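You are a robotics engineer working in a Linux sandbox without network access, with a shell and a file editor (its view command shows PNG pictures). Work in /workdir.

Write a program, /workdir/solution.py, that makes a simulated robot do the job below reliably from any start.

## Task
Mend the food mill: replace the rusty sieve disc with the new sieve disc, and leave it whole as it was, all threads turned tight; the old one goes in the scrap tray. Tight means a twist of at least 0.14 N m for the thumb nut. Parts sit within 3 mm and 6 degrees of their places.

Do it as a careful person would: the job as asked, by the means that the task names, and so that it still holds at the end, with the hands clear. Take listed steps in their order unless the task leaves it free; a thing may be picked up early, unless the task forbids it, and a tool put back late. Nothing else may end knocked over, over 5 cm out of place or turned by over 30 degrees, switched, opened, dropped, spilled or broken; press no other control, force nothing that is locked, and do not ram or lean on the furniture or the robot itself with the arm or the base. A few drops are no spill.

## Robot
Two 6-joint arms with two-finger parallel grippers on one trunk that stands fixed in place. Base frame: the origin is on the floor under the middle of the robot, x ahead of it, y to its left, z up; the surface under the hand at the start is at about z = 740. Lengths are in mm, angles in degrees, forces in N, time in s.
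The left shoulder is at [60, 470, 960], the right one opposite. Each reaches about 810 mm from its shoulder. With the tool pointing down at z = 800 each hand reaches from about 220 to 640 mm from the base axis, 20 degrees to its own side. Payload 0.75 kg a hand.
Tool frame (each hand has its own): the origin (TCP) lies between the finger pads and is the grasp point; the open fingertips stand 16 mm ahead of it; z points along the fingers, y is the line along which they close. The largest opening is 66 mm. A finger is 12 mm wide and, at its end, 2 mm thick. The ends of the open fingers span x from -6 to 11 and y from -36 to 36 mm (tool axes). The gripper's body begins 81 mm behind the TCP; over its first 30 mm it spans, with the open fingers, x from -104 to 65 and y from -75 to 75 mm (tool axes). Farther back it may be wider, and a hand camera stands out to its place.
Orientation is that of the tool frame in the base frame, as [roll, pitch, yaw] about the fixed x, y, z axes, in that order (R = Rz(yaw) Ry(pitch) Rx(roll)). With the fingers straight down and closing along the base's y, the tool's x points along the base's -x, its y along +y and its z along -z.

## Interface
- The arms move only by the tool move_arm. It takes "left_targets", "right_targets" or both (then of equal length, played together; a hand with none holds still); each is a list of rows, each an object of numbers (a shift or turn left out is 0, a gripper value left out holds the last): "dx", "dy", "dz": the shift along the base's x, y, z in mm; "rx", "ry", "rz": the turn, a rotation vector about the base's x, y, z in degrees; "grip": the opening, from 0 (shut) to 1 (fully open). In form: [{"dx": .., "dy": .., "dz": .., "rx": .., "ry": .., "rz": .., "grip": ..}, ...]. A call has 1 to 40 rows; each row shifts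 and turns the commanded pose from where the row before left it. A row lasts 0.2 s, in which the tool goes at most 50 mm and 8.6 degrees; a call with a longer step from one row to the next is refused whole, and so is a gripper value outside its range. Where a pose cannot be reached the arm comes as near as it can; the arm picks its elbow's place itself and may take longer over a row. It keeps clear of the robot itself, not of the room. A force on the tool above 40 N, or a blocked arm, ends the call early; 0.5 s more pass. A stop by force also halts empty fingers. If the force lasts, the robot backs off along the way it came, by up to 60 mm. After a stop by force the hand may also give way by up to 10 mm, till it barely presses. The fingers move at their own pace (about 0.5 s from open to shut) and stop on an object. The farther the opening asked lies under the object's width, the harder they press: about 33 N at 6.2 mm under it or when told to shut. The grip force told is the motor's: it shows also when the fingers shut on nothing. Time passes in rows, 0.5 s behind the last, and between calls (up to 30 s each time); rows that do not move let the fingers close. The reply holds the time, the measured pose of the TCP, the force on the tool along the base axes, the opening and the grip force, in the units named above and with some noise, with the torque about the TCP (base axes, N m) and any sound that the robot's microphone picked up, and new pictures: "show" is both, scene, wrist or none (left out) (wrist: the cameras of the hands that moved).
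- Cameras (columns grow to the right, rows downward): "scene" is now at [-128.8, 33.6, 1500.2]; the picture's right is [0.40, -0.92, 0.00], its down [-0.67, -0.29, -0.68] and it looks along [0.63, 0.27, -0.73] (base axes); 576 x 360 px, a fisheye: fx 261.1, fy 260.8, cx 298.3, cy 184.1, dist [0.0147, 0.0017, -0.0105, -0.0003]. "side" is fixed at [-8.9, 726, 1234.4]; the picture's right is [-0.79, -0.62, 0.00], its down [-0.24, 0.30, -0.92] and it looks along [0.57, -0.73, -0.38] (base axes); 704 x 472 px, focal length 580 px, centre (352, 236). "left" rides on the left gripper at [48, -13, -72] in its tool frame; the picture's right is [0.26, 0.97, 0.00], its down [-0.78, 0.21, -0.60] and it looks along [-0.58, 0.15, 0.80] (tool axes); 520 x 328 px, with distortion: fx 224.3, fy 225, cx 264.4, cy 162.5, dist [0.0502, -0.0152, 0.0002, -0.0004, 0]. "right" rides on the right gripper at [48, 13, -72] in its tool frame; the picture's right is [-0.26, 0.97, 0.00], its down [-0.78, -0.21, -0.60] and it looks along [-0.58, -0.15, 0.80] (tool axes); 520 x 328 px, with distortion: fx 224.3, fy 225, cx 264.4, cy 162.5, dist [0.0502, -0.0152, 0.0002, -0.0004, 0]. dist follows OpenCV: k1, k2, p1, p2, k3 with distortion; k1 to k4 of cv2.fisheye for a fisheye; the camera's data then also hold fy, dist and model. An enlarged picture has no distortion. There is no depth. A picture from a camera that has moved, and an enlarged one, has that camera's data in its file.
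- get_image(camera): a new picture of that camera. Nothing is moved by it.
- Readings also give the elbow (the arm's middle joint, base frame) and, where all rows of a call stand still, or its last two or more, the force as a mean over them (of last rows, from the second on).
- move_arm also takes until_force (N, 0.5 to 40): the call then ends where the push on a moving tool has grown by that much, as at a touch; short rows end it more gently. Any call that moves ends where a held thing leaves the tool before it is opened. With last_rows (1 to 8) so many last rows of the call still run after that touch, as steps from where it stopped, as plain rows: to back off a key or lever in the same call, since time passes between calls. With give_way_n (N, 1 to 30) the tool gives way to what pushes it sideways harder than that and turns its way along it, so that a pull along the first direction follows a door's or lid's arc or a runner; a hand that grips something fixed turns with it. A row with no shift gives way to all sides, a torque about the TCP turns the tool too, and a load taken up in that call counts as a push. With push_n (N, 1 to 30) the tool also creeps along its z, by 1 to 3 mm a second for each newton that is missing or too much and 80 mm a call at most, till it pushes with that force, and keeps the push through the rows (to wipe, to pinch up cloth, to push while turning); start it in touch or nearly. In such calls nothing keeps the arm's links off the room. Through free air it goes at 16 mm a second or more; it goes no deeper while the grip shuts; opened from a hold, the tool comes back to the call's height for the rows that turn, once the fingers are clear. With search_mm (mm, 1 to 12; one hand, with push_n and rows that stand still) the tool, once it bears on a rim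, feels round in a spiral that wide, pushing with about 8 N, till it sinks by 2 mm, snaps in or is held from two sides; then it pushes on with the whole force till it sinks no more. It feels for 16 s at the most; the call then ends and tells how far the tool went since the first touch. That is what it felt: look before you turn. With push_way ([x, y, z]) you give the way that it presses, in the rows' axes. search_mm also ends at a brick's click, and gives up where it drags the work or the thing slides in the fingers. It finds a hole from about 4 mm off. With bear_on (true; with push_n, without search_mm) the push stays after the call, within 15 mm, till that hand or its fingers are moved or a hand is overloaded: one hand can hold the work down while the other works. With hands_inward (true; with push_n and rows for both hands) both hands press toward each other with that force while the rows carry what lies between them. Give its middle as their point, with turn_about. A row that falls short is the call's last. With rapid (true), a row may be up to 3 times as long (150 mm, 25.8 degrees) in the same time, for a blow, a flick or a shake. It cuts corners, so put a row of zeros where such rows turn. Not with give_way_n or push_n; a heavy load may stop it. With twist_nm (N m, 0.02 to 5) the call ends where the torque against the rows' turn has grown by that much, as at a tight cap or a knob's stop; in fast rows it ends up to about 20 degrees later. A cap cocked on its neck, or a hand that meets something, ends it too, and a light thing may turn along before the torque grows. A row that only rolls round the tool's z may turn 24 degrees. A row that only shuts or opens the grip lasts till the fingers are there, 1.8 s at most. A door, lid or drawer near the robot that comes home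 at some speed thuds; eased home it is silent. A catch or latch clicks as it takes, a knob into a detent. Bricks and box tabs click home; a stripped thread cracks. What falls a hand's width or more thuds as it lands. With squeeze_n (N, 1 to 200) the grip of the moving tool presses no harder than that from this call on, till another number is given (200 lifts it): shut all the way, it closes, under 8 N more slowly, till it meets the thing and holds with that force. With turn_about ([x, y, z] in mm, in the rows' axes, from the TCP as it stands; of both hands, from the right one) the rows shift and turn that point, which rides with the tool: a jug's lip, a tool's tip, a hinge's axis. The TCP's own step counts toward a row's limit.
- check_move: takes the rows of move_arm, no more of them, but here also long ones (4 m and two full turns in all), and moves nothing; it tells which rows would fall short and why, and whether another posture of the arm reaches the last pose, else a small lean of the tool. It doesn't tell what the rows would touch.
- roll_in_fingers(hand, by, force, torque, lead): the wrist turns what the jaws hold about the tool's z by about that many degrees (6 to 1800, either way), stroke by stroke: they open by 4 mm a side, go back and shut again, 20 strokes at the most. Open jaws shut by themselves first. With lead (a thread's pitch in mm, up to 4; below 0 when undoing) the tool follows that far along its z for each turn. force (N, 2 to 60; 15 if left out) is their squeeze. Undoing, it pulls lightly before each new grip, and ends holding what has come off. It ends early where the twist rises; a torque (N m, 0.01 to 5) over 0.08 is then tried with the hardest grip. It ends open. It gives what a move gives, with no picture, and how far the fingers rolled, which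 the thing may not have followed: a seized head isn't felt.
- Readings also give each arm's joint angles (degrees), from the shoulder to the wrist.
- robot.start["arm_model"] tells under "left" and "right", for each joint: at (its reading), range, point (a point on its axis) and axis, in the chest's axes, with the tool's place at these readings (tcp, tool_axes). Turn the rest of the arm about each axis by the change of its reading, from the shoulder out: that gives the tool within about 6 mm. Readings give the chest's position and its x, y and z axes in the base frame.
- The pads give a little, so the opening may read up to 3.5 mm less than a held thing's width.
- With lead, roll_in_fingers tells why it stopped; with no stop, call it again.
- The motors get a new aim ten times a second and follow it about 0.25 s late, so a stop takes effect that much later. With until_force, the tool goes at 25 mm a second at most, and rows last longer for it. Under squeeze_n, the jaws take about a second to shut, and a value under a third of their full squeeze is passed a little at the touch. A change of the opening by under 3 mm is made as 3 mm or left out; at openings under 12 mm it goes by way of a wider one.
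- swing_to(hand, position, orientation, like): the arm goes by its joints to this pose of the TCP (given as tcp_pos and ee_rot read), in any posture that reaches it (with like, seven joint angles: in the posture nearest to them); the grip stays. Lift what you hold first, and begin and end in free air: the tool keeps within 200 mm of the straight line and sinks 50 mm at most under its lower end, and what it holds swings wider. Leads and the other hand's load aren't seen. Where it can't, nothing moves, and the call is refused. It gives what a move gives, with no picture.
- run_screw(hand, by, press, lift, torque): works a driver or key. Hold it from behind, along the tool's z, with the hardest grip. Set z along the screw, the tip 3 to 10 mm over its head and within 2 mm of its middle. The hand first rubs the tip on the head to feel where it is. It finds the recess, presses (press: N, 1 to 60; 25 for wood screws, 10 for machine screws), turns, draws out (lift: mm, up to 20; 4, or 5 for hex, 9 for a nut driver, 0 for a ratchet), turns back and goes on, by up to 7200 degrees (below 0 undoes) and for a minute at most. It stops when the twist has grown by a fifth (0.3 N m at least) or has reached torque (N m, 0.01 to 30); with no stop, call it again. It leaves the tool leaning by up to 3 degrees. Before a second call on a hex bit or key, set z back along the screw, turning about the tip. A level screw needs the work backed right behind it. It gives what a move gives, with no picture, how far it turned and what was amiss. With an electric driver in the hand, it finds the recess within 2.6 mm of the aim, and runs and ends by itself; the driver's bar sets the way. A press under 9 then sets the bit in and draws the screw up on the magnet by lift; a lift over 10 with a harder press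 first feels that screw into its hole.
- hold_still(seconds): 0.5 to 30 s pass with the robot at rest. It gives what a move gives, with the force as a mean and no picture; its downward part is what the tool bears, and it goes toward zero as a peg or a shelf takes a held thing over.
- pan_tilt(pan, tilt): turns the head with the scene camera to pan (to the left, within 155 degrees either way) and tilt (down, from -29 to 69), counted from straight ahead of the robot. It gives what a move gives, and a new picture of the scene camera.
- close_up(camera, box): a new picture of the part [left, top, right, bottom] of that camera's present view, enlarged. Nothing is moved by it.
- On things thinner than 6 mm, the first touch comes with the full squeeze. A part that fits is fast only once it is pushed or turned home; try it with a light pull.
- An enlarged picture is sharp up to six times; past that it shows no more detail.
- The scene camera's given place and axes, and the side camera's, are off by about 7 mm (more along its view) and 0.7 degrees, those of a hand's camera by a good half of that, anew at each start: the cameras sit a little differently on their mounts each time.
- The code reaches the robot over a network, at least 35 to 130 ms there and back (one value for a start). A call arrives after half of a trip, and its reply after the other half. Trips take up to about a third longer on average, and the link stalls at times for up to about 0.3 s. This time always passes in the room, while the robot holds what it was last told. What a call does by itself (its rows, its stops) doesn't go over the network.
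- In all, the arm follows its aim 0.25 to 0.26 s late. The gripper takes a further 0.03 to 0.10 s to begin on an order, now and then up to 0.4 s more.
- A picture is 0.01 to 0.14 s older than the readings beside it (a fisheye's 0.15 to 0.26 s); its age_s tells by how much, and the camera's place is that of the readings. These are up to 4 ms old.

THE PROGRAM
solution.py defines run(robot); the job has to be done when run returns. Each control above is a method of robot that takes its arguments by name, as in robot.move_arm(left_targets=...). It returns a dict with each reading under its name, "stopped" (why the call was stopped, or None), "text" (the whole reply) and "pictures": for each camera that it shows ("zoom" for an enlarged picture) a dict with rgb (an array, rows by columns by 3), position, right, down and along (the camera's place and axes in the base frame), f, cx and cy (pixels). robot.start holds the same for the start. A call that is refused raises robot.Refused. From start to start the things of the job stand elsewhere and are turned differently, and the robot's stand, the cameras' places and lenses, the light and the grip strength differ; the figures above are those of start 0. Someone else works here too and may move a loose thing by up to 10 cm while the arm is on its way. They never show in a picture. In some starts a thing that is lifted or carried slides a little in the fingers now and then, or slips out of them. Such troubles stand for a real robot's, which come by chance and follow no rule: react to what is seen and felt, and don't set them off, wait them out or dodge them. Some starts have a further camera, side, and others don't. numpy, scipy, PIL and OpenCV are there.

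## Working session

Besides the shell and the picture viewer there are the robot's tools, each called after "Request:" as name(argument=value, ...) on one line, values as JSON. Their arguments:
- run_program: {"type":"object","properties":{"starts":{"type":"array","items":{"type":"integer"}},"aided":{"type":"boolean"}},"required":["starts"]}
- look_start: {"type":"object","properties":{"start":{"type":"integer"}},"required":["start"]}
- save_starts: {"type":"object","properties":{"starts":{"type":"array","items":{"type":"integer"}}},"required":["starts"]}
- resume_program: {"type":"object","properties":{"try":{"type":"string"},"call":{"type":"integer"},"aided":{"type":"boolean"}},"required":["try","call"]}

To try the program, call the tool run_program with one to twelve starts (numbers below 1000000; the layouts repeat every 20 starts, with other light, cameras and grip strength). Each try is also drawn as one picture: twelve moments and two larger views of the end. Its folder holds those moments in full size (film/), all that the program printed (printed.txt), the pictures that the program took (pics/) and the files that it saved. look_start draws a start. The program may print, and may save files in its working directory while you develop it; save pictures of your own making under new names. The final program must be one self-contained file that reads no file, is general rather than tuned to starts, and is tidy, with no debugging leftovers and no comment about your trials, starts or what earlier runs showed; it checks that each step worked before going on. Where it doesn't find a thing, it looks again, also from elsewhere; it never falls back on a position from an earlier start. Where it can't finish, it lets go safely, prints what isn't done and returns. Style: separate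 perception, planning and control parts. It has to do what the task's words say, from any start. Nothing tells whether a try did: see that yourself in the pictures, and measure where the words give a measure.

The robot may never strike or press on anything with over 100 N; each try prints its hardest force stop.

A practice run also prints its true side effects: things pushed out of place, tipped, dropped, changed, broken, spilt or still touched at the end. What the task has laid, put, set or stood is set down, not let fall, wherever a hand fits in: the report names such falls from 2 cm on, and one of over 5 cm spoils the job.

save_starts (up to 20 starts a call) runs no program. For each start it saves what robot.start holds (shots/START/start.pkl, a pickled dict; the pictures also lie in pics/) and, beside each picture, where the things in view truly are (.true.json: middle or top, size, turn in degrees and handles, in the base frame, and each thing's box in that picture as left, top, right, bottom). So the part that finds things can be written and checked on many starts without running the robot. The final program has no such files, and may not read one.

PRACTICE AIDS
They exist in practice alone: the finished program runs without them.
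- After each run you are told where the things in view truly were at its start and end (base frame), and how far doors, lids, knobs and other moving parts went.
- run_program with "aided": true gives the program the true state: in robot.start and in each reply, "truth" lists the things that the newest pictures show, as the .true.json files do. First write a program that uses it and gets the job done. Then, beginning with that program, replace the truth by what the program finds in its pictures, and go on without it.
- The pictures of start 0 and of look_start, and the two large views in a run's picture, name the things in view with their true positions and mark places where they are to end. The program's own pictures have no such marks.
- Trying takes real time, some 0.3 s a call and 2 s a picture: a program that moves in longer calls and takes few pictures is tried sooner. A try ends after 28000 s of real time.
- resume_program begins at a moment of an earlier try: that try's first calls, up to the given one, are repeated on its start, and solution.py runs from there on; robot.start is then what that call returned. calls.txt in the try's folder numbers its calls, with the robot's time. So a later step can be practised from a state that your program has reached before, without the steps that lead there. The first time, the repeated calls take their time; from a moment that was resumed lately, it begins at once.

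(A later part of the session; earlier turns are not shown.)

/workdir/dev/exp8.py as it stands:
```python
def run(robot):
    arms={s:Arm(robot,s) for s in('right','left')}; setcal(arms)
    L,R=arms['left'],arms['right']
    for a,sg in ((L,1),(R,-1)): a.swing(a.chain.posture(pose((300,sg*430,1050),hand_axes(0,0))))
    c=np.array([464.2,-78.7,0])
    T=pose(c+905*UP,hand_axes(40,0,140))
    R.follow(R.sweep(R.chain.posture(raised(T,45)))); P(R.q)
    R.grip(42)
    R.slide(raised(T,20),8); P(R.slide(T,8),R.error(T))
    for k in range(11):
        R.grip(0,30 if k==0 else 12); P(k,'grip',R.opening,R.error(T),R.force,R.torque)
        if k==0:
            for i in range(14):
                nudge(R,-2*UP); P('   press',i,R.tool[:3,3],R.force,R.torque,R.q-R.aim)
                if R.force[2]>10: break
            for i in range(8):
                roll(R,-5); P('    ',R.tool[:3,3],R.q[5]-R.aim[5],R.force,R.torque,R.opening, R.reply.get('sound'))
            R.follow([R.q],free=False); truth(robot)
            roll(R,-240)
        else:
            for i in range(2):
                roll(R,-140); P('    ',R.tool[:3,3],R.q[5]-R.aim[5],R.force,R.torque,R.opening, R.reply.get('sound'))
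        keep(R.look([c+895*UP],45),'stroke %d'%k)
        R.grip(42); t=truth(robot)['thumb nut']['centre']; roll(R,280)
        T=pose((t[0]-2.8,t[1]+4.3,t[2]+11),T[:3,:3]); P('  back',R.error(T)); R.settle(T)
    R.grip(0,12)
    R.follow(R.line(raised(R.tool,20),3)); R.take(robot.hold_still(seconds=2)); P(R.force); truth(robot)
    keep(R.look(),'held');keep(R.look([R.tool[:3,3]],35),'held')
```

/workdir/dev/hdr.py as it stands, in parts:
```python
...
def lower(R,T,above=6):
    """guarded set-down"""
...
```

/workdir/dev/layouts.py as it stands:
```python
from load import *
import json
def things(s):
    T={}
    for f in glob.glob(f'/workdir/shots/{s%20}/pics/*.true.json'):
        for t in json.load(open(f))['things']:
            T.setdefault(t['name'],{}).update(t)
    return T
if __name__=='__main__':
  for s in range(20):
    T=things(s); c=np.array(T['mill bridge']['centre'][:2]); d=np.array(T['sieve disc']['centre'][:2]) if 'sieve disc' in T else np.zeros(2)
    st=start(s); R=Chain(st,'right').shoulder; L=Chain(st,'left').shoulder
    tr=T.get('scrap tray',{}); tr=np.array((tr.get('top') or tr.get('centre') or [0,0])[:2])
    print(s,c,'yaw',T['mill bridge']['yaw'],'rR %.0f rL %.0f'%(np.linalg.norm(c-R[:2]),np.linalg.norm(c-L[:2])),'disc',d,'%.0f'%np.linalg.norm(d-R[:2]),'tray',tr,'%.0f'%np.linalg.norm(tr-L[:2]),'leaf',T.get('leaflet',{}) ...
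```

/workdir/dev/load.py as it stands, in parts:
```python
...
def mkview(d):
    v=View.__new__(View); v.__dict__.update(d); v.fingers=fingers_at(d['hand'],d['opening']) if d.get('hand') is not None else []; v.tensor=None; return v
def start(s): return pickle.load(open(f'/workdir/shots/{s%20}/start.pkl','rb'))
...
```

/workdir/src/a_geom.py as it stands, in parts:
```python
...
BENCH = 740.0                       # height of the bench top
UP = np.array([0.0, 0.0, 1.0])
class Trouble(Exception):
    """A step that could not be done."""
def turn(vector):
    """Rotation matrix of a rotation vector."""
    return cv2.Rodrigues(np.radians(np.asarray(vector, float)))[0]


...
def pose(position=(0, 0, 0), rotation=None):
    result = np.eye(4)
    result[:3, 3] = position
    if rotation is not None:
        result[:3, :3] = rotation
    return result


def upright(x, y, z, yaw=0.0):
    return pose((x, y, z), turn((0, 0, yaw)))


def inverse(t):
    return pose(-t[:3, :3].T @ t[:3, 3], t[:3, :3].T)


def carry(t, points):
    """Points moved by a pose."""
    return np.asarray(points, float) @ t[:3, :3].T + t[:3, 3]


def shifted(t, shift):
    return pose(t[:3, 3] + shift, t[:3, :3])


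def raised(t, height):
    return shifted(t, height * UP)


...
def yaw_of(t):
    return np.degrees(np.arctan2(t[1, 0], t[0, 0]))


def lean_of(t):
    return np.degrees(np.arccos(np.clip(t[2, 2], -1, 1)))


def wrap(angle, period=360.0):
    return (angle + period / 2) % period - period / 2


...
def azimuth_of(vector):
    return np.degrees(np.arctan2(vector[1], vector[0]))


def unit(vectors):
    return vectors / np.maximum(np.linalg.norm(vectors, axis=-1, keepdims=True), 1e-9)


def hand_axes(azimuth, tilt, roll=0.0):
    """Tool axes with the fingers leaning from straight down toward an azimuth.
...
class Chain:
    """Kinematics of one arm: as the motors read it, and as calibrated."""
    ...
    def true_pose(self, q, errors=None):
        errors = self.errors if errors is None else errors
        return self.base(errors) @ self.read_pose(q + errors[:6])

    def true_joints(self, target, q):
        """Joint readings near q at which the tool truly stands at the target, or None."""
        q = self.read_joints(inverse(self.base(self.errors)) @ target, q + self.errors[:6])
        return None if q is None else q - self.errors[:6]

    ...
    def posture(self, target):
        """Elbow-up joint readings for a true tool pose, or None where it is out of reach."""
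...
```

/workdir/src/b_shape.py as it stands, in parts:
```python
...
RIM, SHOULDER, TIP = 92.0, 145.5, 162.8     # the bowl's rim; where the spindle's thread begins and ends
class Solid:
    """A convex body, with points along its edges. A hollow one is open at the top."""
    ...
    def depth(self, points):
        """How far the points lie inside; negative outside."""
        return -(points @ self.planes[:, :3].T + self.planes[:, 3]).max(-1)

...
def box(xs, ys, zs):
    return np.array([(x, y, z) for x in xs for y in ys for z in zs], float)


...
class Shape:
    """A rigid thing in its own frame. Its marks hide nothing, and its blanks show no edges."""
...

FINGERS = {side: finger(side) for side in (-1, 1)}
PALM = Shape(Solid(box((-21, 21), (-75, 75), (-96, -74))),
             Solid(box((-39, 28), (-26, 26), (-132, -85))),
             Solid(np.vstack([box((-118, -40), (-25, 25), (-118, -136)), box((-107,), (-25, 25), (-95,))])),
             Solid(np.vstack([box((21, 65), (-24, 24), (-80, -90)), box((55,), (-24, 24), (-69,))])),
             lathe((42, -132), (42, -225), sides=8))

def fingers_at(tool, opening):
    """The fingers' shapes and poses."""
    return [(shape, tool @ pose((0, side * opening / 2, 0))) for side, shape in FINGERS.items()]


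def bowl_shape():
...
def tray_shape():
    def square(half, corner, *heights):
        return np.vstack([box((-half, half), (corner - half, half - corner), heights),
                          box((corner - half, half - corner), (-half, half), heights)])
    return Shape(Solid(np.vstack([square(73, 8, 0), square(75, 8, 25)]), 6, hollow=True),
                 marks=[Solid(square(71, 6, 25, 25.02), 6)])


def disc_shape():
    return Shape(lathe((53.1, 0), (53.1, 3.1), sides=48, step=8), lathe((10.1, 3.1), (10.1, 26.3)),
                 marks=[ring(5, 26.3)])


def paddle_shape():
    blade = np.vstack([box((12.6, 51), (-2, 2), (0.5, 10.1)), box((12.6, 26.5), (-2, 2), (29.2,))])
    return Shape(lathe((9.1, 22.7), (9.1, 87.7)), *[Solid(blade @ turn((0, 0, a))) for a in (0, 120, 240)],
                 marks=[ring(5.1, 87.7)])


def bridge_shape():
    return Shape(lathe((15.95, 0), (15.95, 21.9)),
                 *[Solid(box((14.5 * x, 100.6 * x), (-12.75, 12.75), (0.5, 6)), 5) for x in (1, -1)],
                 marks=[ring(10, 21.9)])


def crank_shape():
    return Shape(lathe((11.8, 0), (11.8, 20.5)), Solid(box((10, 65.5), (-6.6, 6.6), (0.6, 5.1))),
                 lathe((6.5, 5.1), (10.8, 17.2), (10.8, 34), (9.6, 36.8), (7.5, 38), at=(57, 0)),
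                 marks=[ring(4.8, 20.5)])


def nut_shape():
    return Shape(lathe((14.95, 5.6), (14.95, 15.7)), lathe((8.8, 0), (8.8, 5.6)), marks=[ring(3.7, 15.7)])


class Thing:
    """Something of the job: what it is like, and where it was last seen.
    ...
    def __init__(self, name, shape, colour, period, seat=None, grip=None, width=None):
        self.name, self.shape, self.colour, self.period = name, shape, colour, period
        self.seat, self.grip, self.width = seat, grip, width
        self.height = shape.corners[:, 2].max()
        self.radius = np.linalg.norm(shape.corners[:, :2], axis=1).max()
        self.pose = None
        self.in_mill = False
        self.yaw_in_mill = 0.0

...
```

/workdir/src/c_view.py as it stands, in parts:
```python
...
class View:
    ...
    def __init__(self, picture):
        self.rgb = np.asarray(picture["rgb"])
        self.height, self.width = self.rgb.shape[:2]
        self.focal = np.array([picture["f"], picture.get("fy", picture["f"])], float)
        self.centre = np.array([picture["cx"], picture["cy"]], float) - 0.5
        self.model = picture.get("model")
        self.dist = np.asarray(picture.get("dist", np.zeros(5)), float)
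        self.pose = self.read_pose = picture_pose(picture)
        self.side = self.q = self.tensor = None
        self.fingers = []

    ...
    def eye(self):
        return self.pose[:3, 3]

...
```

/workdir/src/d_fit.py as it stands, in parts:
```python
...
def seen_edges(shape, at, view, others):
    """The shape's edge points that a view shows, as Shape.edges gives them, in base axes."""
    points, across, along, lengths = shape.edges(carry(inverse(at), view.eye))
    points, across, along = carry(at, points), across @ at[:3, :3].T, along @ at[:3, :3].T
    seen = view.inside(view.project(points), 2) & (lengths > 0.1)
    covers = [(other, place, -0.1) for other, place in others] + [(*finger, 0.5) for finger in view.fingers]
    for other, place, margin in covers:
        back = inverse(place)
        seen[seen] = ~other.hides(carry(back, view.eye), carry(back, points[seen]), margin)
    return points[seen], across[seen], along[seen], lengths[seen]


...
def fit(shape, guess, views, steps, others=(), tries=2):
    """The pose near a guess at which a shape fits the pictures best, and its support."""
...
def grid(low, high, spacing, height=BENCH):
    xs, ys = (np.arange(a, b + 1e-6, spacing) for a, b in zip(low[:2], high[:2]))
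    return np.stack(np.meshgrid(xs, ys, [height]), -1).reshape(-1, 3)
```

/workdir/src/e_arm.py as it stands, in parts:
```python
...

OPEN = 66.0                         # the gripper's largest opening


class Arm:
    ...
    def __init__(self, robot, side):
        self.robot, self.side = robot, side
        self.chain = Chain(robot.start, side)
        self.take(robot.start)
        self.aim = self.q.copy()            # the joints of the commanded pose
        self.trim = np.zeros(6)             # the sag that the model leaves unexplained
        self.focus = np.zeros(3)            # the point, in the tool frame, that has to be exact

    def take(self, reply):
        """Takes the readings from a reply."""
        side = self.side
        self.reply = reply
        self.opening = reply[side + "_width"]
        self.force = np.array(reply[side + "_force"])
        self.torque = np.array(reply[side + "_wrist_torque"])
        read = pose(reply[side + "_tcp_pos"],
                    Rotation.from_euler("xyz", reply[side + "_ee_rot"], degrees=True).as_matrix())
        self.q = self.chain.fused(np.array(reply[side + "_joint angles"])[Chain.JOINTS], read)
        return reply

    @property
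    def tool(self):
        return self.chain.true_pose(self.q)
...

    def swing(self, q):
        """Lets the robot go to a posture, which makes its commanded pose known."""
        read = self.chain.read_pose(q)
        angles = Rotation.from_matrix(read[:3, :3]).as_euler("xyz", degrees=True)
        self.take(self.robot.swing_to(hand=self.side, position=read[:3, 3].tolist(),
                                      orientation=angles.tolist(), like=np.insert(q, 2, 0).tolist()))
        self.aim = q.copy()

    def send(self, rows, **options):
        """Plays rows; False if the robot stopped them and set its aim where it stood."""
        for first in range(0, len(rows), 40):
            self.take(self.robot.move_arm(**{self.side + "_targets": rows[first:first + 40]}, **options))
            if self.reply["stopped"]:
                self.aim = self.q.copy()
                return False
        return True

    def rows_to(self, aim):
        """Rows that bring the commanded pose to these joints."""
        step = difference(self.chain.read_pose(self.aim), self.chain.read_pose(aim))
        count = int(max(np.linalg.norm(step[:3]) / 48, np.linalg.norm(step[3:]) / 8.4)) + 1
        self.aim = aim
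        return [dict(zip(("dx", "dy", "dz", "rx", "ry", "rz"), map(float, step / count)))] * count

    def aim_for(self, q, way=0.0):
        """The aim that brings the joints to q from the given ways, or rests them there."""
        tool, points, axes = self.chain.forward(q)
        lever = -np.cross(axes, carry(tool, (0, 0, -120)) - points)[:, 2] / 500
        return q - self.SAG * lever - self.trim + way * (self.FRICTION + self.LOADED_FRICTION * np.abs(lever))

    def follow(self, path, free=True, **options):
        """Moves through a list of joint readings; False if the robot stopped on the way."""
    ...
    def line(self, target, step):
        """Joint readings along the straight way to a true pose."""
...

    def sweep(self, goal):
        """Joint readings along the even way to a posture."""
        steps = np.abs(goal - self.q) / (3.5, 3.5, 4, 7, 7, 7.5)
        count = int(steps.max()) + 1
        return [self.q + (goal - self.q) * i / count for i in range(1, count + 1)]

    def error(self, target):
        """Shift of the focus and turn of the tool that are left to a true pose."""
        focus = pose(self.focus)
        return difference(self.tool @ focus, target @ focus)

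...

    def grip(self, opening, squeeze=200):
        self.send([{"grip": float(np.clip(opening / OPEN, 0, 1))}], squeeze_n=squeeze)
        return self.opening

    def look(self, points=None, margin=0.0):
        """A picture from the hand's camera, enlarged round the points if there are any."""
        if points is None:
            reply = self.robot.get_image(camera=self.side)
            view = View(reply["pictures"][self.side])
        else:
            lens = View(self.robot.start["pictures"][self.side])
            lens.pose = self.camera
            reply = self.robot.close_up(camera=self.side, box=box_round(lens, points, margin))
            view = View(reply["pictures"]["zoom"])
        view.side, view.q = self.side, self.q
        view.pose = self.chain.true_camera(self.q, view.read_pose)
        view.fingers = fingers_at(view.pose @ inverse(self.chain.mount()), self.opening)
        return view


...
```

```bash
cd /workdir && . env.sh && python3 - <<'E'
s=open('src/b_shape.py').read()
s=s.replace('''def disc_shape():''','''def leaflet_shape():
    def stand(xs):
        return np.vstack([box(xs, (-96, 96), (0,)), box(xs, (58,), (265,))])
    return Shape(Solid(stand((-210, 210)), 10), blanks=[Solid(stand((x, x + 20)), 10) for x in range(-190, 190, 40)])


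def disc_shape():''')
s=s.replace('''def fingers_at(tool, opening):
    """The fingers' shapes and poses."""
    return [(shape, tool @ pose((0, side * opening / 2, 0))) for side, shape in FINGERS.items()]
''','''def hand_at(tool, opening):
    """The shapes and poses of a hand: both fingers, then the palm."""
    return [(shape, tool @ pose((0, side * opening / 2, 0))) for side, shape in FINGERS.items()] + [(PALM, tool)]
''')
s=s.replace("        self.in_mill = False\n","        self.in_mill = False\n")
open('src/b_shape.py','w').write(s)
for f in ('src/c_view.py','src/d_fit.py'):
    s=open(f).read()
    s=s.replace("self.fingers = []","self.hands = []             # the bodies of the robot that may hide something").replace("[(*finger, 0.5) for finger in view.fingers]","[(*body, 0.5) for body in view.hands]").replace("*= 8 /","*= 24 /")
    open(f,'w').write(s)
s=open('dev/load.py').read()
s=s.replace("v.fingers=fingers_at(d['hand'],d['opening']) if d.get('hand') is not None else []","v.hands=hand_at(d['hand'],d['opening'])[:2] if d.get('hand') is not None else [((FINGERS[-1],FINGERS[1],PALM)[i%3 if i<2 else (i-2)%3],t) for i,t in enumerate(d.get('hand_poses',[]))]")
open('dev/load.py','w').write(s)
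E
cat >> src/d_fit.py <<'E'


def rests_of(thing):
    """The ways in which a thing can lie on the bench, as poses at the origin; upright first."""
    corners = thing.shape.corners
    hulls = [ConvexHull(solid.corners) for solid in thing.shape.solids]
    centre = np.average([hull.points.mean(0) for hull in hulls], axis=0, weights=[hull.volume for hull in hulls])
    hull, rests = ConvexHull(corners), [np.eye(4)]
    for plane in hull.equations:
        face = corners[np.abs(corners @ plane[:3] + plane[3]) < 0.8]
        rotation = Rotation.align_vectors([-UP], [plane[:3]])[0].as_matrix()
        rim = cv2.convexHull((face @ rotation.T)[:, :2].astype(np.float32))
        stable = cv2.pointPolygonTest(rim, tuple((rotation @ centre)[:2]), True) > -1
        if stable and not any(same_rest(thing, rotation[2], rest[2, :3]) for rest in rests):
            rests.append(pose(-plane[3] * UP, rotation))
    return rests


def same_rest(thing, first, second):
    """Whether two ways up, in a thing's frame, are about the same but for its symmetry."""
    twist = azimuth_of(first) - azimuth_of(second)
    return first @ turn((0, 0, twist - (wrap(twist, thing.period) if thing.period else 0))) @ second > np.cos(0.3)


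class Scene:
    """What is known of the things on the bench."""

    def __init__(self):
        self.bowl = Thing("food mill", bowl_shape(), "any", 360)
        self.tray = Thing("scrap tray", tray_shape(), "steel", 90)
        self.leaflet = Thing("leaflet", leaflet_shape(), "steel", 360)
        self.old = Thing("rusty disc", disc_shape(), "rust", 0, seat=33, grip=20.5, width=20.2)
        self.new = Thing("new disc", disc_shape(), "steel", 0, seat=33, grip=20.5, width=20.2)
        self.paddle = Thing("paddle", paddle_shape(), "steel", 120, seat=37, grip=78, width=18.2)
        self.bridge = Thing("bridge", bridge_shape(), "any", 180, seat=92, grip=16.5, width=31.9)
        self.crank = Thing("crank", crank_shape(), "red", 360, seat=125, grip=15.5, width=23.6)
        self.nut = Thing("thumb nut", nut_shape(), "black", 0, seat=146, grip=12, width=29.9)
        self.parts = [self.old, self.new, self.paddle, self.bridge, self.crank, self.nut]
        self.things = [self.bowl, self.tray, self.leaflet, *self.parts]

    def placed(self, *left_out):
        return [thing.placed for thing in self.things if thing.pose is not None and thing not in left_out]

    def seat(self, part):
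        return self.bowl.pose @ upright(0, 0, part.seat, part.yaw_in_mill)

    def carried_by(self, thing):
        return [part for part in self.parts if part.in_mill and thing is self.bowl]

    def put(self, thing, at):
        """Takes a thing to be at a pose; the mill takes its parts along."""
        for part in self.carried_by(thing):
            part.pose = at @ inverse(thing.pose) @ part.pose
        thing.pose = at

    def refit(self, thing, views, steps, least=0.33):
        """Fits a thing anew, round its known pose; False if the pictures don't confirm it."""
        at, support = fit(thing.shape, thing.pose, views, steps, self.placed(thing))
        if support >= least:
            self.put(thing, at)
        return support >= least

    def anchor(self, view):
        """Shifts a view so that it sees the mill just where that is known to be."""
        steps = np.c_[1.5 * view.pose[:3, :2].T, np.zeros((2, 3))]
        at, support = fit(*self.bowl.placed, [view], steps, self.placed(self.bowl), tries=1)
        if support > 0.4:
            view.pose = shifted(view.pose, (self.bowl.pose - at)[:3, 3])

    def off_seat(self, part):
        """A part's shift across the spindle, its height over its seat, its lean and its twist."""
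        between = inverse(self.seat(part)) @ part.pose
        twist = wrap(yaw_of(between), part.period) if part.period else 0.0
        return np.linalg.norm(between[:2, 3]), between[2, 3], lean_of(between), twist
E
cat > src/e_plan.py <<'E'


# =============================================================================
# Planning: grasps, places, viewpoints and routes
# =============================================================================

PAD = np.array([1.0, 0.0, 10.0])    # where the pads take a hub, in the tool frame
TILT = 26.0                         # the hand leans by this, so that the spindle passes its palm
SPARE = 14.0                        # how much wider than a hub the fingers open
HOVER = 45.0                        # the hand waits this far over a grasp
WORKTOP = (255, -600), (680, 600)   # corners of the part of the bench where things may be put


class Space:
    """The room that some bodies leave, over the bench."""

    def __init__(self, bodies):
        self.points = np.vstack([np.empty((0, 3))] + [carry(at, shape.skin) for shape, at in bodies])

    def room(self, bodies, most=20.0, floor=BENCH):
        """The least gap round some further bodies, as far as it matters."""
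        least = most
        for shape, at in bodies:
            least = min(least, carry(at, shape.corners)[:, 2].min() - floor)
            local = carry(inverse(at), self.points)
            local = local[((local > shape.corners.min(0) - most) & (local < shape.corners.max(0) + most)).all(1)]
            if len(local):
                least = min(least, -max(solid.depth(local).max() for solid in shape.solids))
        return least


def ease(chain, *tools):
    """How comfortably an arm reaches all these poses; negative where it doesn't."""
    least = np.inf
    for tool in tools:
        q = chain.posture(tool)
        room = chain.room(q)
        if room < 3:
            return -1.0
        least = min(least, min(room, 25) * (1 - abs(q[3]) / 250 - abs(q[5]) / 600))
    return least


def grasp_of(part, azimuth, tilt, height=None):
    """The tool's pose in a part's frame, when it holds the hub."""
    return pose((0, 0, part.grip if height is None else height), hand_axes(azimuth, tilt)) @ pose(-PAD)


def alike_poses(part, at):
    """The poses in which a part looks the same as in this one."""
    return [at @ upright(0, 0, 0, yaw) for yaw in range(0, 360, part.period or 10)]


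def lift_for(part):
    """How far over its seat a part is clear of the spindle."""
    return TIP - part.seat + 12


def worth(chain, space, part, at, grasp, lift):
    """How good it is to take or leave a part at a pose with a grasp; negative if it won't do."""
    tool = at @ grasp
    if tool[2, 2] > -0.3:
        return -1.0
    comfort = ease(chain, tool, raised(tool, lift))
    if comfort < 0:
        return -1.0
    hands = [hand_at(raised(tool, height), part.width + SPARE) for height in (0, 20, 45)]
    room = min(space.room(hand, 10, BENCH - 3) for hand in hands)
    own = Space([(part.shape, at)]).room(hands[0], 4, 0)
    return comfort + room + own if room > 2 and own > 0.5 else -1.0


def best_seat(chain, space, scene, part, grasp):
    """The worth of seating a part with a grasp, and the pose for it."""
    return max(((worth(chain, space, part, at, grasp, lift_for(part)), at)
                for at in alike_poses(part, scene.seat(part))), key=lambda option: option[0])


def grasps_for(chain, space, part, at, lift):
    """The grasps that take an upright part at a pose, with their worth, best first."""
    grasps = [grasp_of(part, azimuth, TILT) for azimuth in range(0, 360, 10)]
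    options = [(worth(chain, space, part, at, grasp, lift), grasp) for grasp in grasps]
    return sorted((option for option in options if option[0] > 0), key=lambda option: -option[0])


def grasp_for_seat(chain, space, scene, part, at):
    """The best grasp that takes a part at a pose and also seats it, or None."""
    options = grasps_for(chain, space, part, at, HOVER)
    if part.period:
        options = [(min(value, best_seat(chain, space, scene, part, grasp)[0]), grasp) for value, grasp in options]
    value, grasp = max(options, key=lambda option: option[0], default=(-1, None))
    return grasp if value > 0 else None


def places_for(chain, scene, space, part, grasp, near):
    """Upright poses on the bench at which a held part can be left, those near a point first."""
    spots = grid(*WORKTOP, 25)
    reach = np.linalg.norm((spots - chain.shoulder)[:, :2], axis=1)
    cost = np.linalg.norm((spots - near)[:, :2], axis=1) + 0.8 * np.abs(reach - 420)
    for thing in scene.things:
        if thing.pose is not None and thing is not part:
            low = carry(thing.pose, thing.shape.skin[::4])
            gaps = np.linalg.norm(spots[:, None, :2] - low[:, :2], axis=2).min(1)
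            gaps[np.linalg.norm((spots - thing.pose[:3, 3])[:, :2], axis=1) < 80] = 0
            cost += np.where(gaps < 40, np.inf, 3 * np.maximum(min(part.radius, 55) + 55 - gaps, 0))
    options = [(cost[i] + 0.7 * abs(swerve), i, swerve) for i in np.flatnonzero((reach < 680) & np.isfinite(cost))
               for swerve in (0, 30, -30, 60, -60, 90, -90)]
    for _, i, swerve in sorted(options):
        at = upright(*spots[i], azimuth_of(spots[i] - chain.shoulder) + swerve - azimuth_of(grasp[:3, 2]))
        outline = carry(at, part.shape.corners)[:, :2]
        if ((outline >= WORKTOP[0]) & (outline <= WORKTOP[1])).all() and (
                space.room([(part.shape, at)], 30, 0) > 25 and worth(chain, space, part, at, grasp, HOVER) > 18):
            yield at


def viewpoints(chain, space, point, distance, elevations):
    """Postures from which an arm's camera sees a point: (comfort, azimuth of the view, joints)."""
    mount = chain.mount()
    sight = mount[:3, :3] @ unit(np.array([0, -0.25, 1]))
    radial, found = azimuth_of(point - chain.shoulder), []
    for elevation in elevations:
        for azimuth in radial + np.arange(-105, 106, 15):
            for roll in (0, 35, -35):
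                axes = hand_axes(azimuth, 67 - elevation, roll)
                tool = pose(point - axes @ (distance * sight + mount[:3, 3]), axes)
                comfort = ease(chain, tool)
                if comfort > 4 and space.room(hand_at(tool, OPEN), 25) > 20:
                    found.append((comfort - abs(roll) / 10, azimuth_of(axes @ sight), chain.posture(tool)))
    return found


def sweep(start, goal):
    """Joint readings along the even way between two postures."""
    count = int((np.abs(goal - start) / (3.5, 3.5, 4, 7, 7, 7.5)).max()) + 1
    return [start + (goal - start) * i / count for i in range(1, count + 1)]


def rise(chain, q, height):
    """Joint readings from a posture straight up to a height, or as far as the arm can."""
    tool, path = chain.true_pose(q), [q]
    for lift in np.linspace(0, height - tool[2, 3], max(int((height - tool[2, 3]) / 25) + 2, 0))[1:]:
        q = chain.true_joints(raised(tool, lift), q) if lift > 0 else None
        if chain.room(q) < 1:
            break
        path.append(q)
    return path


def route(chain, space, bodies, start, goal):
    """Joint readings that lead a hand's bodies (a function of its pose) clear to a posture."""
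    def room(q):
        return space.room(bodies(chain.true_pose(q)), 16)
    needed = min(15, room(start) - 1, room(goal) - 1)
    for folded in (False, True):
        for height in (0, 830, 880, 930, 980, 1040, 1100):
            up, down = rise(chain, start, height), rise(chain, goal, height)[::-1]
            stops = [up[-1], *([np.r_[q[0], 5, 70, 0, 85, q[5]] for q in (start, goal)] if folded else []), down[0]]
            path = up[1:] + [q for a, b in zip(stops, stops[1:]) for q in sweep(a, b)] + down[1:]
            if all(room(q) >= needed for q in path):
                return path
    raise Trouble("there is no clear way for the arm")


def stroke_range(chain, nut):
    """How an arm can best turn the nut: the hand's tilt, and its azimuths as a run of tens."""
    for tilt in (0, 8, 16, 24):
        runs, last = [[]], None
        for azimuth in range(-360, 361, 10):
            tool = stroke_pose(nut, azimuth, tilt)
            q = chain.posture(raised(tool, 12))
            fine = chain.room(q) > 3 and chain.room(chain.posture(tool)) > 3
            if not fine or (last is not None and np.abs(q - last).max() > 25):
                runs.append([])
            if fine:
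                runs[-1].append(azimuth)
            last = q if fine else None
        run = max(runs, key=len)
        if len(run) >= 9:
            spare = max(len(run) - 31, 0) // 2
            return tilt, run[spare:len(run) - spare]
    return None, []


def stroke_pose(nut, azimuth, tilt):
    """The tool's pose for turning the nut."""
    return pose(nut[:3, 3] + (9.5 + tilt / 10) * UP, hand_axes(azimuth, tilt)) @ pose((0, 0, -PAD[2]))
E
git mv -k src/e_arm.py src/f_arm.py 2>/dev/null || mv src/e_arm.py src/f_arm.py
python3 - <<'E'
s=open('src/f_arm.py').read()
s=s.replace('''OPEN = 66.0                         # the gripper's largest opening

''','''class Dropped(Trouble):
    """A held part has left the fingers."""

''')
s=s.replace('''        self.take(robot.start)
        self.aim = self.q.copy()            # the joints of the commanded pose
''','''        self.load = self.grasp = None       # the part that it holds, and the tool's pose on it
        self.take(robot.start)
        self.aim = self.q.copy()            # the joints of the commanded pose
        self.bias = np.zeros(6)             # added to the aim while the hand presses
''')
s=s.replace('''[Chain.JOINTS], read)
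        return reply
''','''[Chain.JOINTS], read)
        if self.load:
            self.load.pose = self.tool @ inverse(self.grasp)
        return reply
''')
s=s.replace('''    def swing(self, q):''','''    def bodies(self, tool):
        """The shapes and poses of the hand and its load, were the tool at this pose."""
        return hand_at(tool, self.opening) + ([(self.load.shape, tool @ inverse(self.grasp))] if self.load else [])

    def swing(self, q):''')
s=s.replace('''            if self.reply["stopped"]:
                self.aim = self.q.copy()
                return False
        return True
''','''            if self.reply["stopped"]:
                self.aim = self.q.copy()
            if self.load and (self.opening < self.load.width - 5 or "left" in str(self.reply["stopped"])):
                part, self.load = self.load, None
                raise Dropped(part)
            if self.reply["stopped"]:
                return False
        return True
''')
s=s.replace("return q - self.SAG * lever - self.trim + way * (self.FRICTION + self.LOADED_FRICTION * np.abs(lever))","lead = way * (self.FRICTION + self.LOADED_FRICTION * np.abs(lever))\n        return q - self.SAG * lever - self.trim + self.bias + lead")
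a=s.index("    def sweep(self, goal):"); b=s.index("    def error(self, target):")
s=s[:a]+s[b:]
s=s.replace('''    def grip(self, opening, squeeze=200):''','''    def lower(self, target, past=8.0, step=7.0):
        """Goes down to a pose, and past it, until something bears; gives the height that is left."""
        above = -self.error(target)[2]
        while True:
            height = max(above - step, -past)
            self.follow(self.line(raised(target, height), step + 5), free=False)
            before, above = above, -self.error(target)[2]
            if before - above < 1.0 or (height == -past and above < 3 - past):
                break
        self.relax()
        return above

    def relax(self):
        self.bias = np.zeros(6)
        self.send(self.rows_to(self.aim_for(self.q)))

    def press(self, force):
        """Bears down on what it holds, until the bias is taken away."""
        start = self.q
        down = self.chain.true_joints(raised(self.tool, -1.0), start) - start
        for _ in range(5):
            self.bias = self.bias + down * np.clip(force - self.force[2], 2, 5)
            self.send(self.rows_to(self.aim_for(start)) + [{}] * 2)
            if self.force[2] > force - 1:
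                break
        return start

    def grip(self, opening, squeeze=200):''')
s=s.replace("view.fingers = fingers_at(view.pose @ inverse(self.chain.mount()), self.opening)","view.hands = hand_at(view.pose @ inverse(self.chain.mount()), self.opening)[:2]")
open('src/f_arm.py','w').write(s)
s=open('src/b_shape.py').read()
s=s.replace("FINGERS = {","OPEN = 66.0                         # the gripper's largest opening\nFINGERS = {")
open('src/b_shape.py','w').write(s)
E
cat > dev/t_plan.py <<'E'
from layouts import *
import sys
def scene_of(s):
    T=things(s); sc=Scene(); b=T['mill bridge']
    sc.bowl.pose=upright(*b['centre'][:2],740,b['yaw']); sc.crank.yaw_in_mill=-40
    for p in sc.parts:
        if p is not sc.new: p.in_mill=True; p.pose=sc.seat(p)
    sc.new.pose=upright(*T['sieve disc']['centre'][:2],740); sc.tray.pose=upright(*T['scrap tray']['top'][:2],740,T['scrap tray']['yaw'])
    l=T.get('leaflet',dict(centre=[734,-20],yaw=-90)); sc.leaflet.pose=upright(*l['centre'][:2],740,l['yaw'])
    st=start(s); return sc,Chain(st,'right'),Chain(st,'left')
if __name__=='__main__':
  sc=Scene()
  for p in sc.parts: print(p.name,[(round(lean_of(r)),round(r[2,3],1)) for r in rests_of(p)])
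  for s in eval(sys.argv[1]):
    sc,R,L=scene_of(s); t=time.time(); c=sc.bowl.pose[:3,3]
    print(s,c[:2],'strokes',[(a,len(b)) for a,b in (stroke_range(ch,raised(sc.nut.pose,6)) for ch in(R,L))],'%.1fs'%(time.time()-t),end=' ')
    vp=viewpoints(L,Space(sc.placed()),c+140*UP,310,(20,28)); print('watch',len(vp),max(v[0] for v in vp).round(1))
    for p in (sc.nut,sc.crank,sc.bridge,sc.paddle,sc.old):
        t=time.time(); sp=Space(sc.placed(p)); o=grasps_for(R,sp,p,p.pose,lift_for(p))
        if not o: print('   NO GRASP',p.name); p.pose=None; continue
        v,g=o[0]; az=azimuth_of((p.pose@g)[:3,2]); t1=time.time()
        if p is sc.old: at=next((a for a in places_for(R,sc,sp,p,g,np.array([330,0,0])) if np.linalg.norm((a[:3,3]-L.shoulder)[:2])<640 and grasps_for(L,sp,p,a,HOVER)),None)
        else: at=next(places_for(R,sc,sp,p,g,c+[0,-200,0]),None)
        print('   %s n%d worth %.0f az %.0f ->'%(p.name[:6],len(o),v,az),None if at is None else at[:2,3],'%.1f %.1f'%(t1-t,time.time()-t1),end=';'); p.pose=at; p.in_mill=False
    sp=Space(sc.placed(sc.new,sc.old)); o=grasps_for(R,sp,sc.new,sc.new.pose,HOVER); print(' new',len(o),o and '%.0f'%o[0][0],'tray',[('%.0f'%x[0]) for x in grasps_for(L,sp,sc.old,raised(sc.tray.pose,4),HOVER)[:1]])
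E
python3 dev/t_plan.py "range(20)"
```

```text
rusty disc [(0, np.float64(0.0)), (152, np.float64(27.9)), (180, np.float64(26.3))]
new disc [(0, np.float64(0.0)), (152, np.float64(27.9)), (180, np.float64(26.3))]
paddle [(0, np.float64(0.0)), (118, np.float64(49.7)), (103, np.float64(28.8)), (180, np.float64(87.7))]
bridge [(0, np.float64(0.0)), (90, np.float64(15.9)), (90, np.float64(100.6)), (180, np.float64(21.9))]
crank [(0, np.float64(0.0)), (82, np.float64(64.8)), (150, np.float64(23.6)), (150, np.float64(23.6)), (90, np.float64(11.8)), (90, np.float64(11.7)), (164, np.float64(22.9)), (90, np.float64(11.8))]
thumb nut [(0, np.float64(0.0)), (90, np.float64(14.8)), (180, np.float64(15.7)), (43, np.float64(5.9))]
0 [467. -83.] strokes [(0, 32), (None, 0)] 0.1s watch 43 20.9
   thumb  n19 worth 38 az 52 -> [ 430. -275.] 0.1 0.1;   crank n16 worth 36 az 62 -> [ 480. -500.] 0.1 0.1;   bridge n19 worth 37 az 42 -> [ 305. -200.] 0.1 0.1;   paddle n17 worth 38 az 42 -> [ 355. -375.] 0.1 0.0;   rusty  n13 worth 27 az 12 -> [330. 150.] 0.1 0.2; new 32 31 tray ['32']
1 [353. -33.] strokes [(0, 32), (8, 17)] 0.2s watch 57 20.2
   thumb  n25 worth 39 az 59 -> [ 355. -225.] 0.1 0.1;   crank n20 worth 36 az 49 -> [ 305. -350.] 0.1 0.1;   bridge n24 worth 35 az 29 -> [ 505. -450.] 0.1 0.1;   paddle n21 worth 35 az 79 -> [ 505. -150.] 0.1 0.0;   rusty  n19 worth 25 az 99 -> None 0.1 0.3; new 30 31 tray ['31']
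2 [ 398. -133.] strokes [(0, 32), (None, 0)] 0.1s watch 42 20.9
   thumb  n34 worth 35 az 42 -> [ 405. -325.] 0.1 0.1;   crank n30 worth 34 az 22 -> [ 380. -450.] 0.1 0.1;   bridge n34 worth 33 az 82 -> [ 480. -525.] 0.1 0.0;   paddle n29 worth 34 az 12 -> [ 305. -300.] 0.1 0.0;   rusty  n26 worth 24 az 92 -> [330.  50.] 0.1 0.2; new 31 31 tray ['32']
3 [ 368. -135.] strokes [(0, 32), (None, 0)] 0.1s watch 44 20.9
   thumb  n34 worth 35 az 24 -> [ 480. -400.] 0.1 0.1;   crank n30 worth 33 az 14 -> [ 480. -525.] 0.1 0.1;   bridge n34 worth 33 az 84 -> [ 605. -500.] 0.1 0.1;   paddle n33 worth 33 az 84 -> [ 505. -275.] 0.1 0.0;   rusty  n26 worth 24 az -6 -> [330.  50.] 0.1 0.2; new 28 31 tray ['33']
4 [381. -43.] strokes [(0, 32), (16, 13)] 0.2s watch 52 20.3
   thumb  n23 worth 39 az 55 -> [ 355. -225.] 0.1 0.1;   crank n19 worth 37 az 55 -> [ 330. -350.] 0.1 0.1;   bridge n23 worth 35 az 25 -> [ 480. -450.] 0.1 0.0;   paddle n20 worth 36 az 75 -> [ 355. -475.] 0.1 0.0;   rusty  n16 worth 26 az 15 -> None 0.1 0.7; new 30 31 tray ['31']
5 [ 440. -103.] strokes [(0, 32), (None, 0)] 0.1s watch 43 20.9
   thumb  n24 worth 39 az 47 -> [ 480. -425.] 0.1 0.1;   crank n20 worth 36 az 47 -> [ 305. -250.] 0.1 0.1;   bridge n24 worth 34 az 17 -> [ 605. -375.] 0.1 0.0;   paddle n21 worth 35 az 67 -> [ 355. -425.] 0.1 0.0;   rusty  n17 worth 25 az 7 -> [330.  50.] 0.1 0.2; new 18 31 tray ['33']
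6 [ 373. -145.] strokes [(0, 32), (None, 0)] 0.1s watch 42 20.9
   thumb  n34 worth 35 az 69 -> [ 405. -325.] 0.1 0.1;   crank n30 worth 33 az 79 -> [ 480. -425.] 0.1 0.1;   bridge n34 worth 32 az 89 -> [ 480. -550.] 0.1 0.0;   paddle n34 worth 33 az 9 -> [ 530. -300.] 0.1 0.0;   rusty  n22 worth 24 az 169 -> [455.  25.] 0.1 0.2; new 24 30 tray ['31']
7 [ 367. -136.] strokes [(0, 32), (None, 0)] 0.1s watch 44 20.8
   thumb  n35 worth 35 az 27 -> [ 430. -300.] 0.1 0.1;   crank n31 worth 34 az 17 -> [ 555. -400.] 0.1 0.1;   bridge n34 worth 33 az 87 -> [ 480. -550.] 0.1 0.0;   paddle n33 worth 33 az 87 -> [ 305. -325.] 0.1 0.0;   rusty  n23 worth 24 az -3 -> None 0.1 0.4; new 28 31 tray ['31']
8 [ 368. -158.] strokes [(0, 32), (None, 0)] 0.1s watch 41 21.4
   thumb  n34 worth 35 az 18 -> [ 430. -350.] 0.1 0.1;   crank n30 worth 33 az 78 -> [ 480. -475.] 0.1 0.1;   bridge n34 worth 32 az 88 -> [ 530. -275.] 0.1 0.0;   paddle n34 worth 33 az 88 -> [ 380. -525.] 0.1 0.0;   rusty  n21 worth 24 az 178 -> [480.   0.] 0.1 0.1; new 23 30 tray ['32']
9 [408.   9.] strokes [(8, 12), (0, 32)] 0.1s watch 58 20.1
   thumb  n16 worth 38 az 49 -> [ 330. -150.] 0.1 0.1;   crank n12 worth 38 az 59 -> [ 480. -375.] 0.1 0.1;   bridge n16 worth 38 az 59 -> [ 580. -275.] 0.1 0.0;   paddle n12 worth 38 az 49 -> [ 305. -325.] 0.0 0.0;   rusty  n11 worth 28 az 29 -> None 0.1 1.3; new 30 31 tray ['31']
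10 [ 386. -128.] strokes [(0, 32), (None, 0)] 0.1s watch 43 20.9
   thumb  n34 worth 35 az 30 -> [ 405. -325.] 0.1 0.1;   crank n30 worth 34 az 20 -> [ 530. -275.] 0.1 0.1;   bridge n34 worth 33 az 80 -> [ 330. -425.] 0.1 0.0;   paddle n30 worth 34 az 80 -> [ 455. -550.] 0.1 0.0;   rusty  n26 worth 24 az 100 -> [330.  50.] 0.1 0.2; new 30 31 tray ['33']
11 [ 385. -110.] strokes [(0, 32), (None, 0)] 0.1s watch 46 20.8
   thumb  n35 worth 36 az 29 -> [ 405. -300.] 0.1 0.1;   crank n31 worth 34 az 19 -> [ 330. -400.] 0.1 0.1;   bridge n34 worth 32 az -11 -> [ 530. -275.] 0.1 0.0;   paddle n27 worth 34 az 79 -> [ 305. -275.] 0.1 0.0;   rusty  n24 worth 24 az -1 -> [355.  75.] 0.1 0.2; new 30 31 tray ['33']
12 [ 349. -134.] strokes [(0, 31), (None, 0)] 0.1s watch 46 20.8
   thumb  n34 worth 35 az 74 -> [ 305. -300.] 0.1 0.1;   crank n30 worth 33 az 84 -> [ 505. -500.] 0.1 0.1;   bridge n34 worth 32 az 94 -> [ 330. -500.] 0.1 0.1;   paddle n34 worth 33 az 94 -> [ 480. -250.] 0.1 0.0;   rusty  n22 worth 24 az -176 -> [455.  25.] 0.1 0.1; new 28 31 tray ['31']
13 [ 415. -105.] strokes [(0, 32), (None, 0)] 0.1s watch 44 20.8
   thumb  n28 worth 38 az 47 -> [ 430. -275.] 0.1 0.1;   crank n23 worth 35 az 27 -> [ 505. -375.] 0.1 0.0;   bridge n27 worth 34 az 77 -> [ 480. -500.] 0.1 0.0;   paddle n24 worth 34 az 17 -> [ 605. -425.] 0.1 0.0;   rusty  n20 worth 25 az -3 -> None 0.1 0.2; new 27 30 tray ['31']
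14 [422. -80.] strokes [(0, 32), (None, 0)] 0.1s watch 46 20.7
   thumb  n23 worth 39 az 46 -> [ 480. -225.] 0.1 0.1;   crank n19 worth 37 az 46 -> [ 480. -475.] 0.1 0.1;   bridge n23 worth 35 az 76 -> [ 580. -400.] 0.1 0.0;   paddle n21 worth 35 az 26 -> [ 305. -225.] 0.1 0.0;   rusty  n18 worth 25 az 6 -> [330. 100.] 0.1 0.2; new 28 31 tray ['31']
15 [ 362. -154.] strokes [(0, 32), (None, 0)] 0.1s watch 42 21.0
   thumb  n34 worth 35 az 72 -> [ 405. -325.] 0.1 0.1;   crank n30 worth 33 az 82 -> [ 480. -450.] 0.1 0.1;   bridge n34 worth 32 az 2 -> [ 405. -550.] 0.1 0.0;   paddle n34 worth 32 az 2 -> [ 605. -450.] 0.1 0.0;   rusty  n22 worth 24 az -178 -> [430.  25.] 0.1 0.2; new 22 30 tray ['32']
16 [ 403. -185.] strokes [(0, 31), (None, 0)] 0.1s watch 38 24.3
   thumb  n35 worth 34 az 60 -> [ 455. -375.] 0.1 0.1;   crank n30 worth 33 az 70 -> [ 505. -500.] 0.1 0.0;   bridge n34 worth 33 az 80 -> [ 580. -450.] 0.1 0.1;   paddle n34 worth 33 az 0 -> [ 430. -550.] 0.1 0.0;   rusty  n20 worth 24 az 170 -> [330.  50.] 0.1 0.2; new 26 30 tray ['32']
17 [ 382. -116.] strokes [(0, 32), (None, 0)] 0.1s watch 46 20.8
   thumb  n34 worth 36 az 32 -> [ 355. -275.] 0.1 0.1;   crank n30 worth 34 az 22 -> [ 480. -525.] 0.1 0.1;   bridge n34 worth 32 az -8 -> [ 305. -400.] 0.1 0.0;   paddle n28 worth 34 az 82 -> [ 580. -450.] 0.1 0.0;   rusty  n24 worth 24 az 102 -> [330.  75.] 0.1 0.2; new 30 31 tray ['31']
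18 [ 361. -128.] strokes [(0, 31), (None, 0)] 0.1s watch 46 20.8
   thumb  n34 worth 35 az 24 -> [ 380. -325.] 0.1 0.1;   crank n30 worth 33 az 14 -> [ 505. -325.] 0.1 0.0;   bridge n34 worth 32 az 94 -> [ 580. -425.] 0.1 0.0;   paddle n32 worth 33 az 84 -> [ 530. -225.] 0.1 0.0;   rusty  n26 worth 24 az -6 -> [330.  50.] 0.1 0.2; new 28 31 tray ['32']
19 [424. -81.] strokes [(0, 32), (None, 0)] 0.1s watch 46 20.7
   thumb  n23 worth 39 az 47 -> [ 455. -275.] 0.1 0.1;   crank n19 worth 38 az 47 -> [ 480. -400.] 0.1 0.1;   bridge n23 worth 35 az 77 -> [ 480. -525.] 0.1 0.0;   paddle n21 worth 35 az 67 -> [ 580. -450.] 0.1 0.0;   rusty  n18 worth 26 az 7 -> [330. 100.] 0.1 0.2; new 28 31 tray ['31']
```

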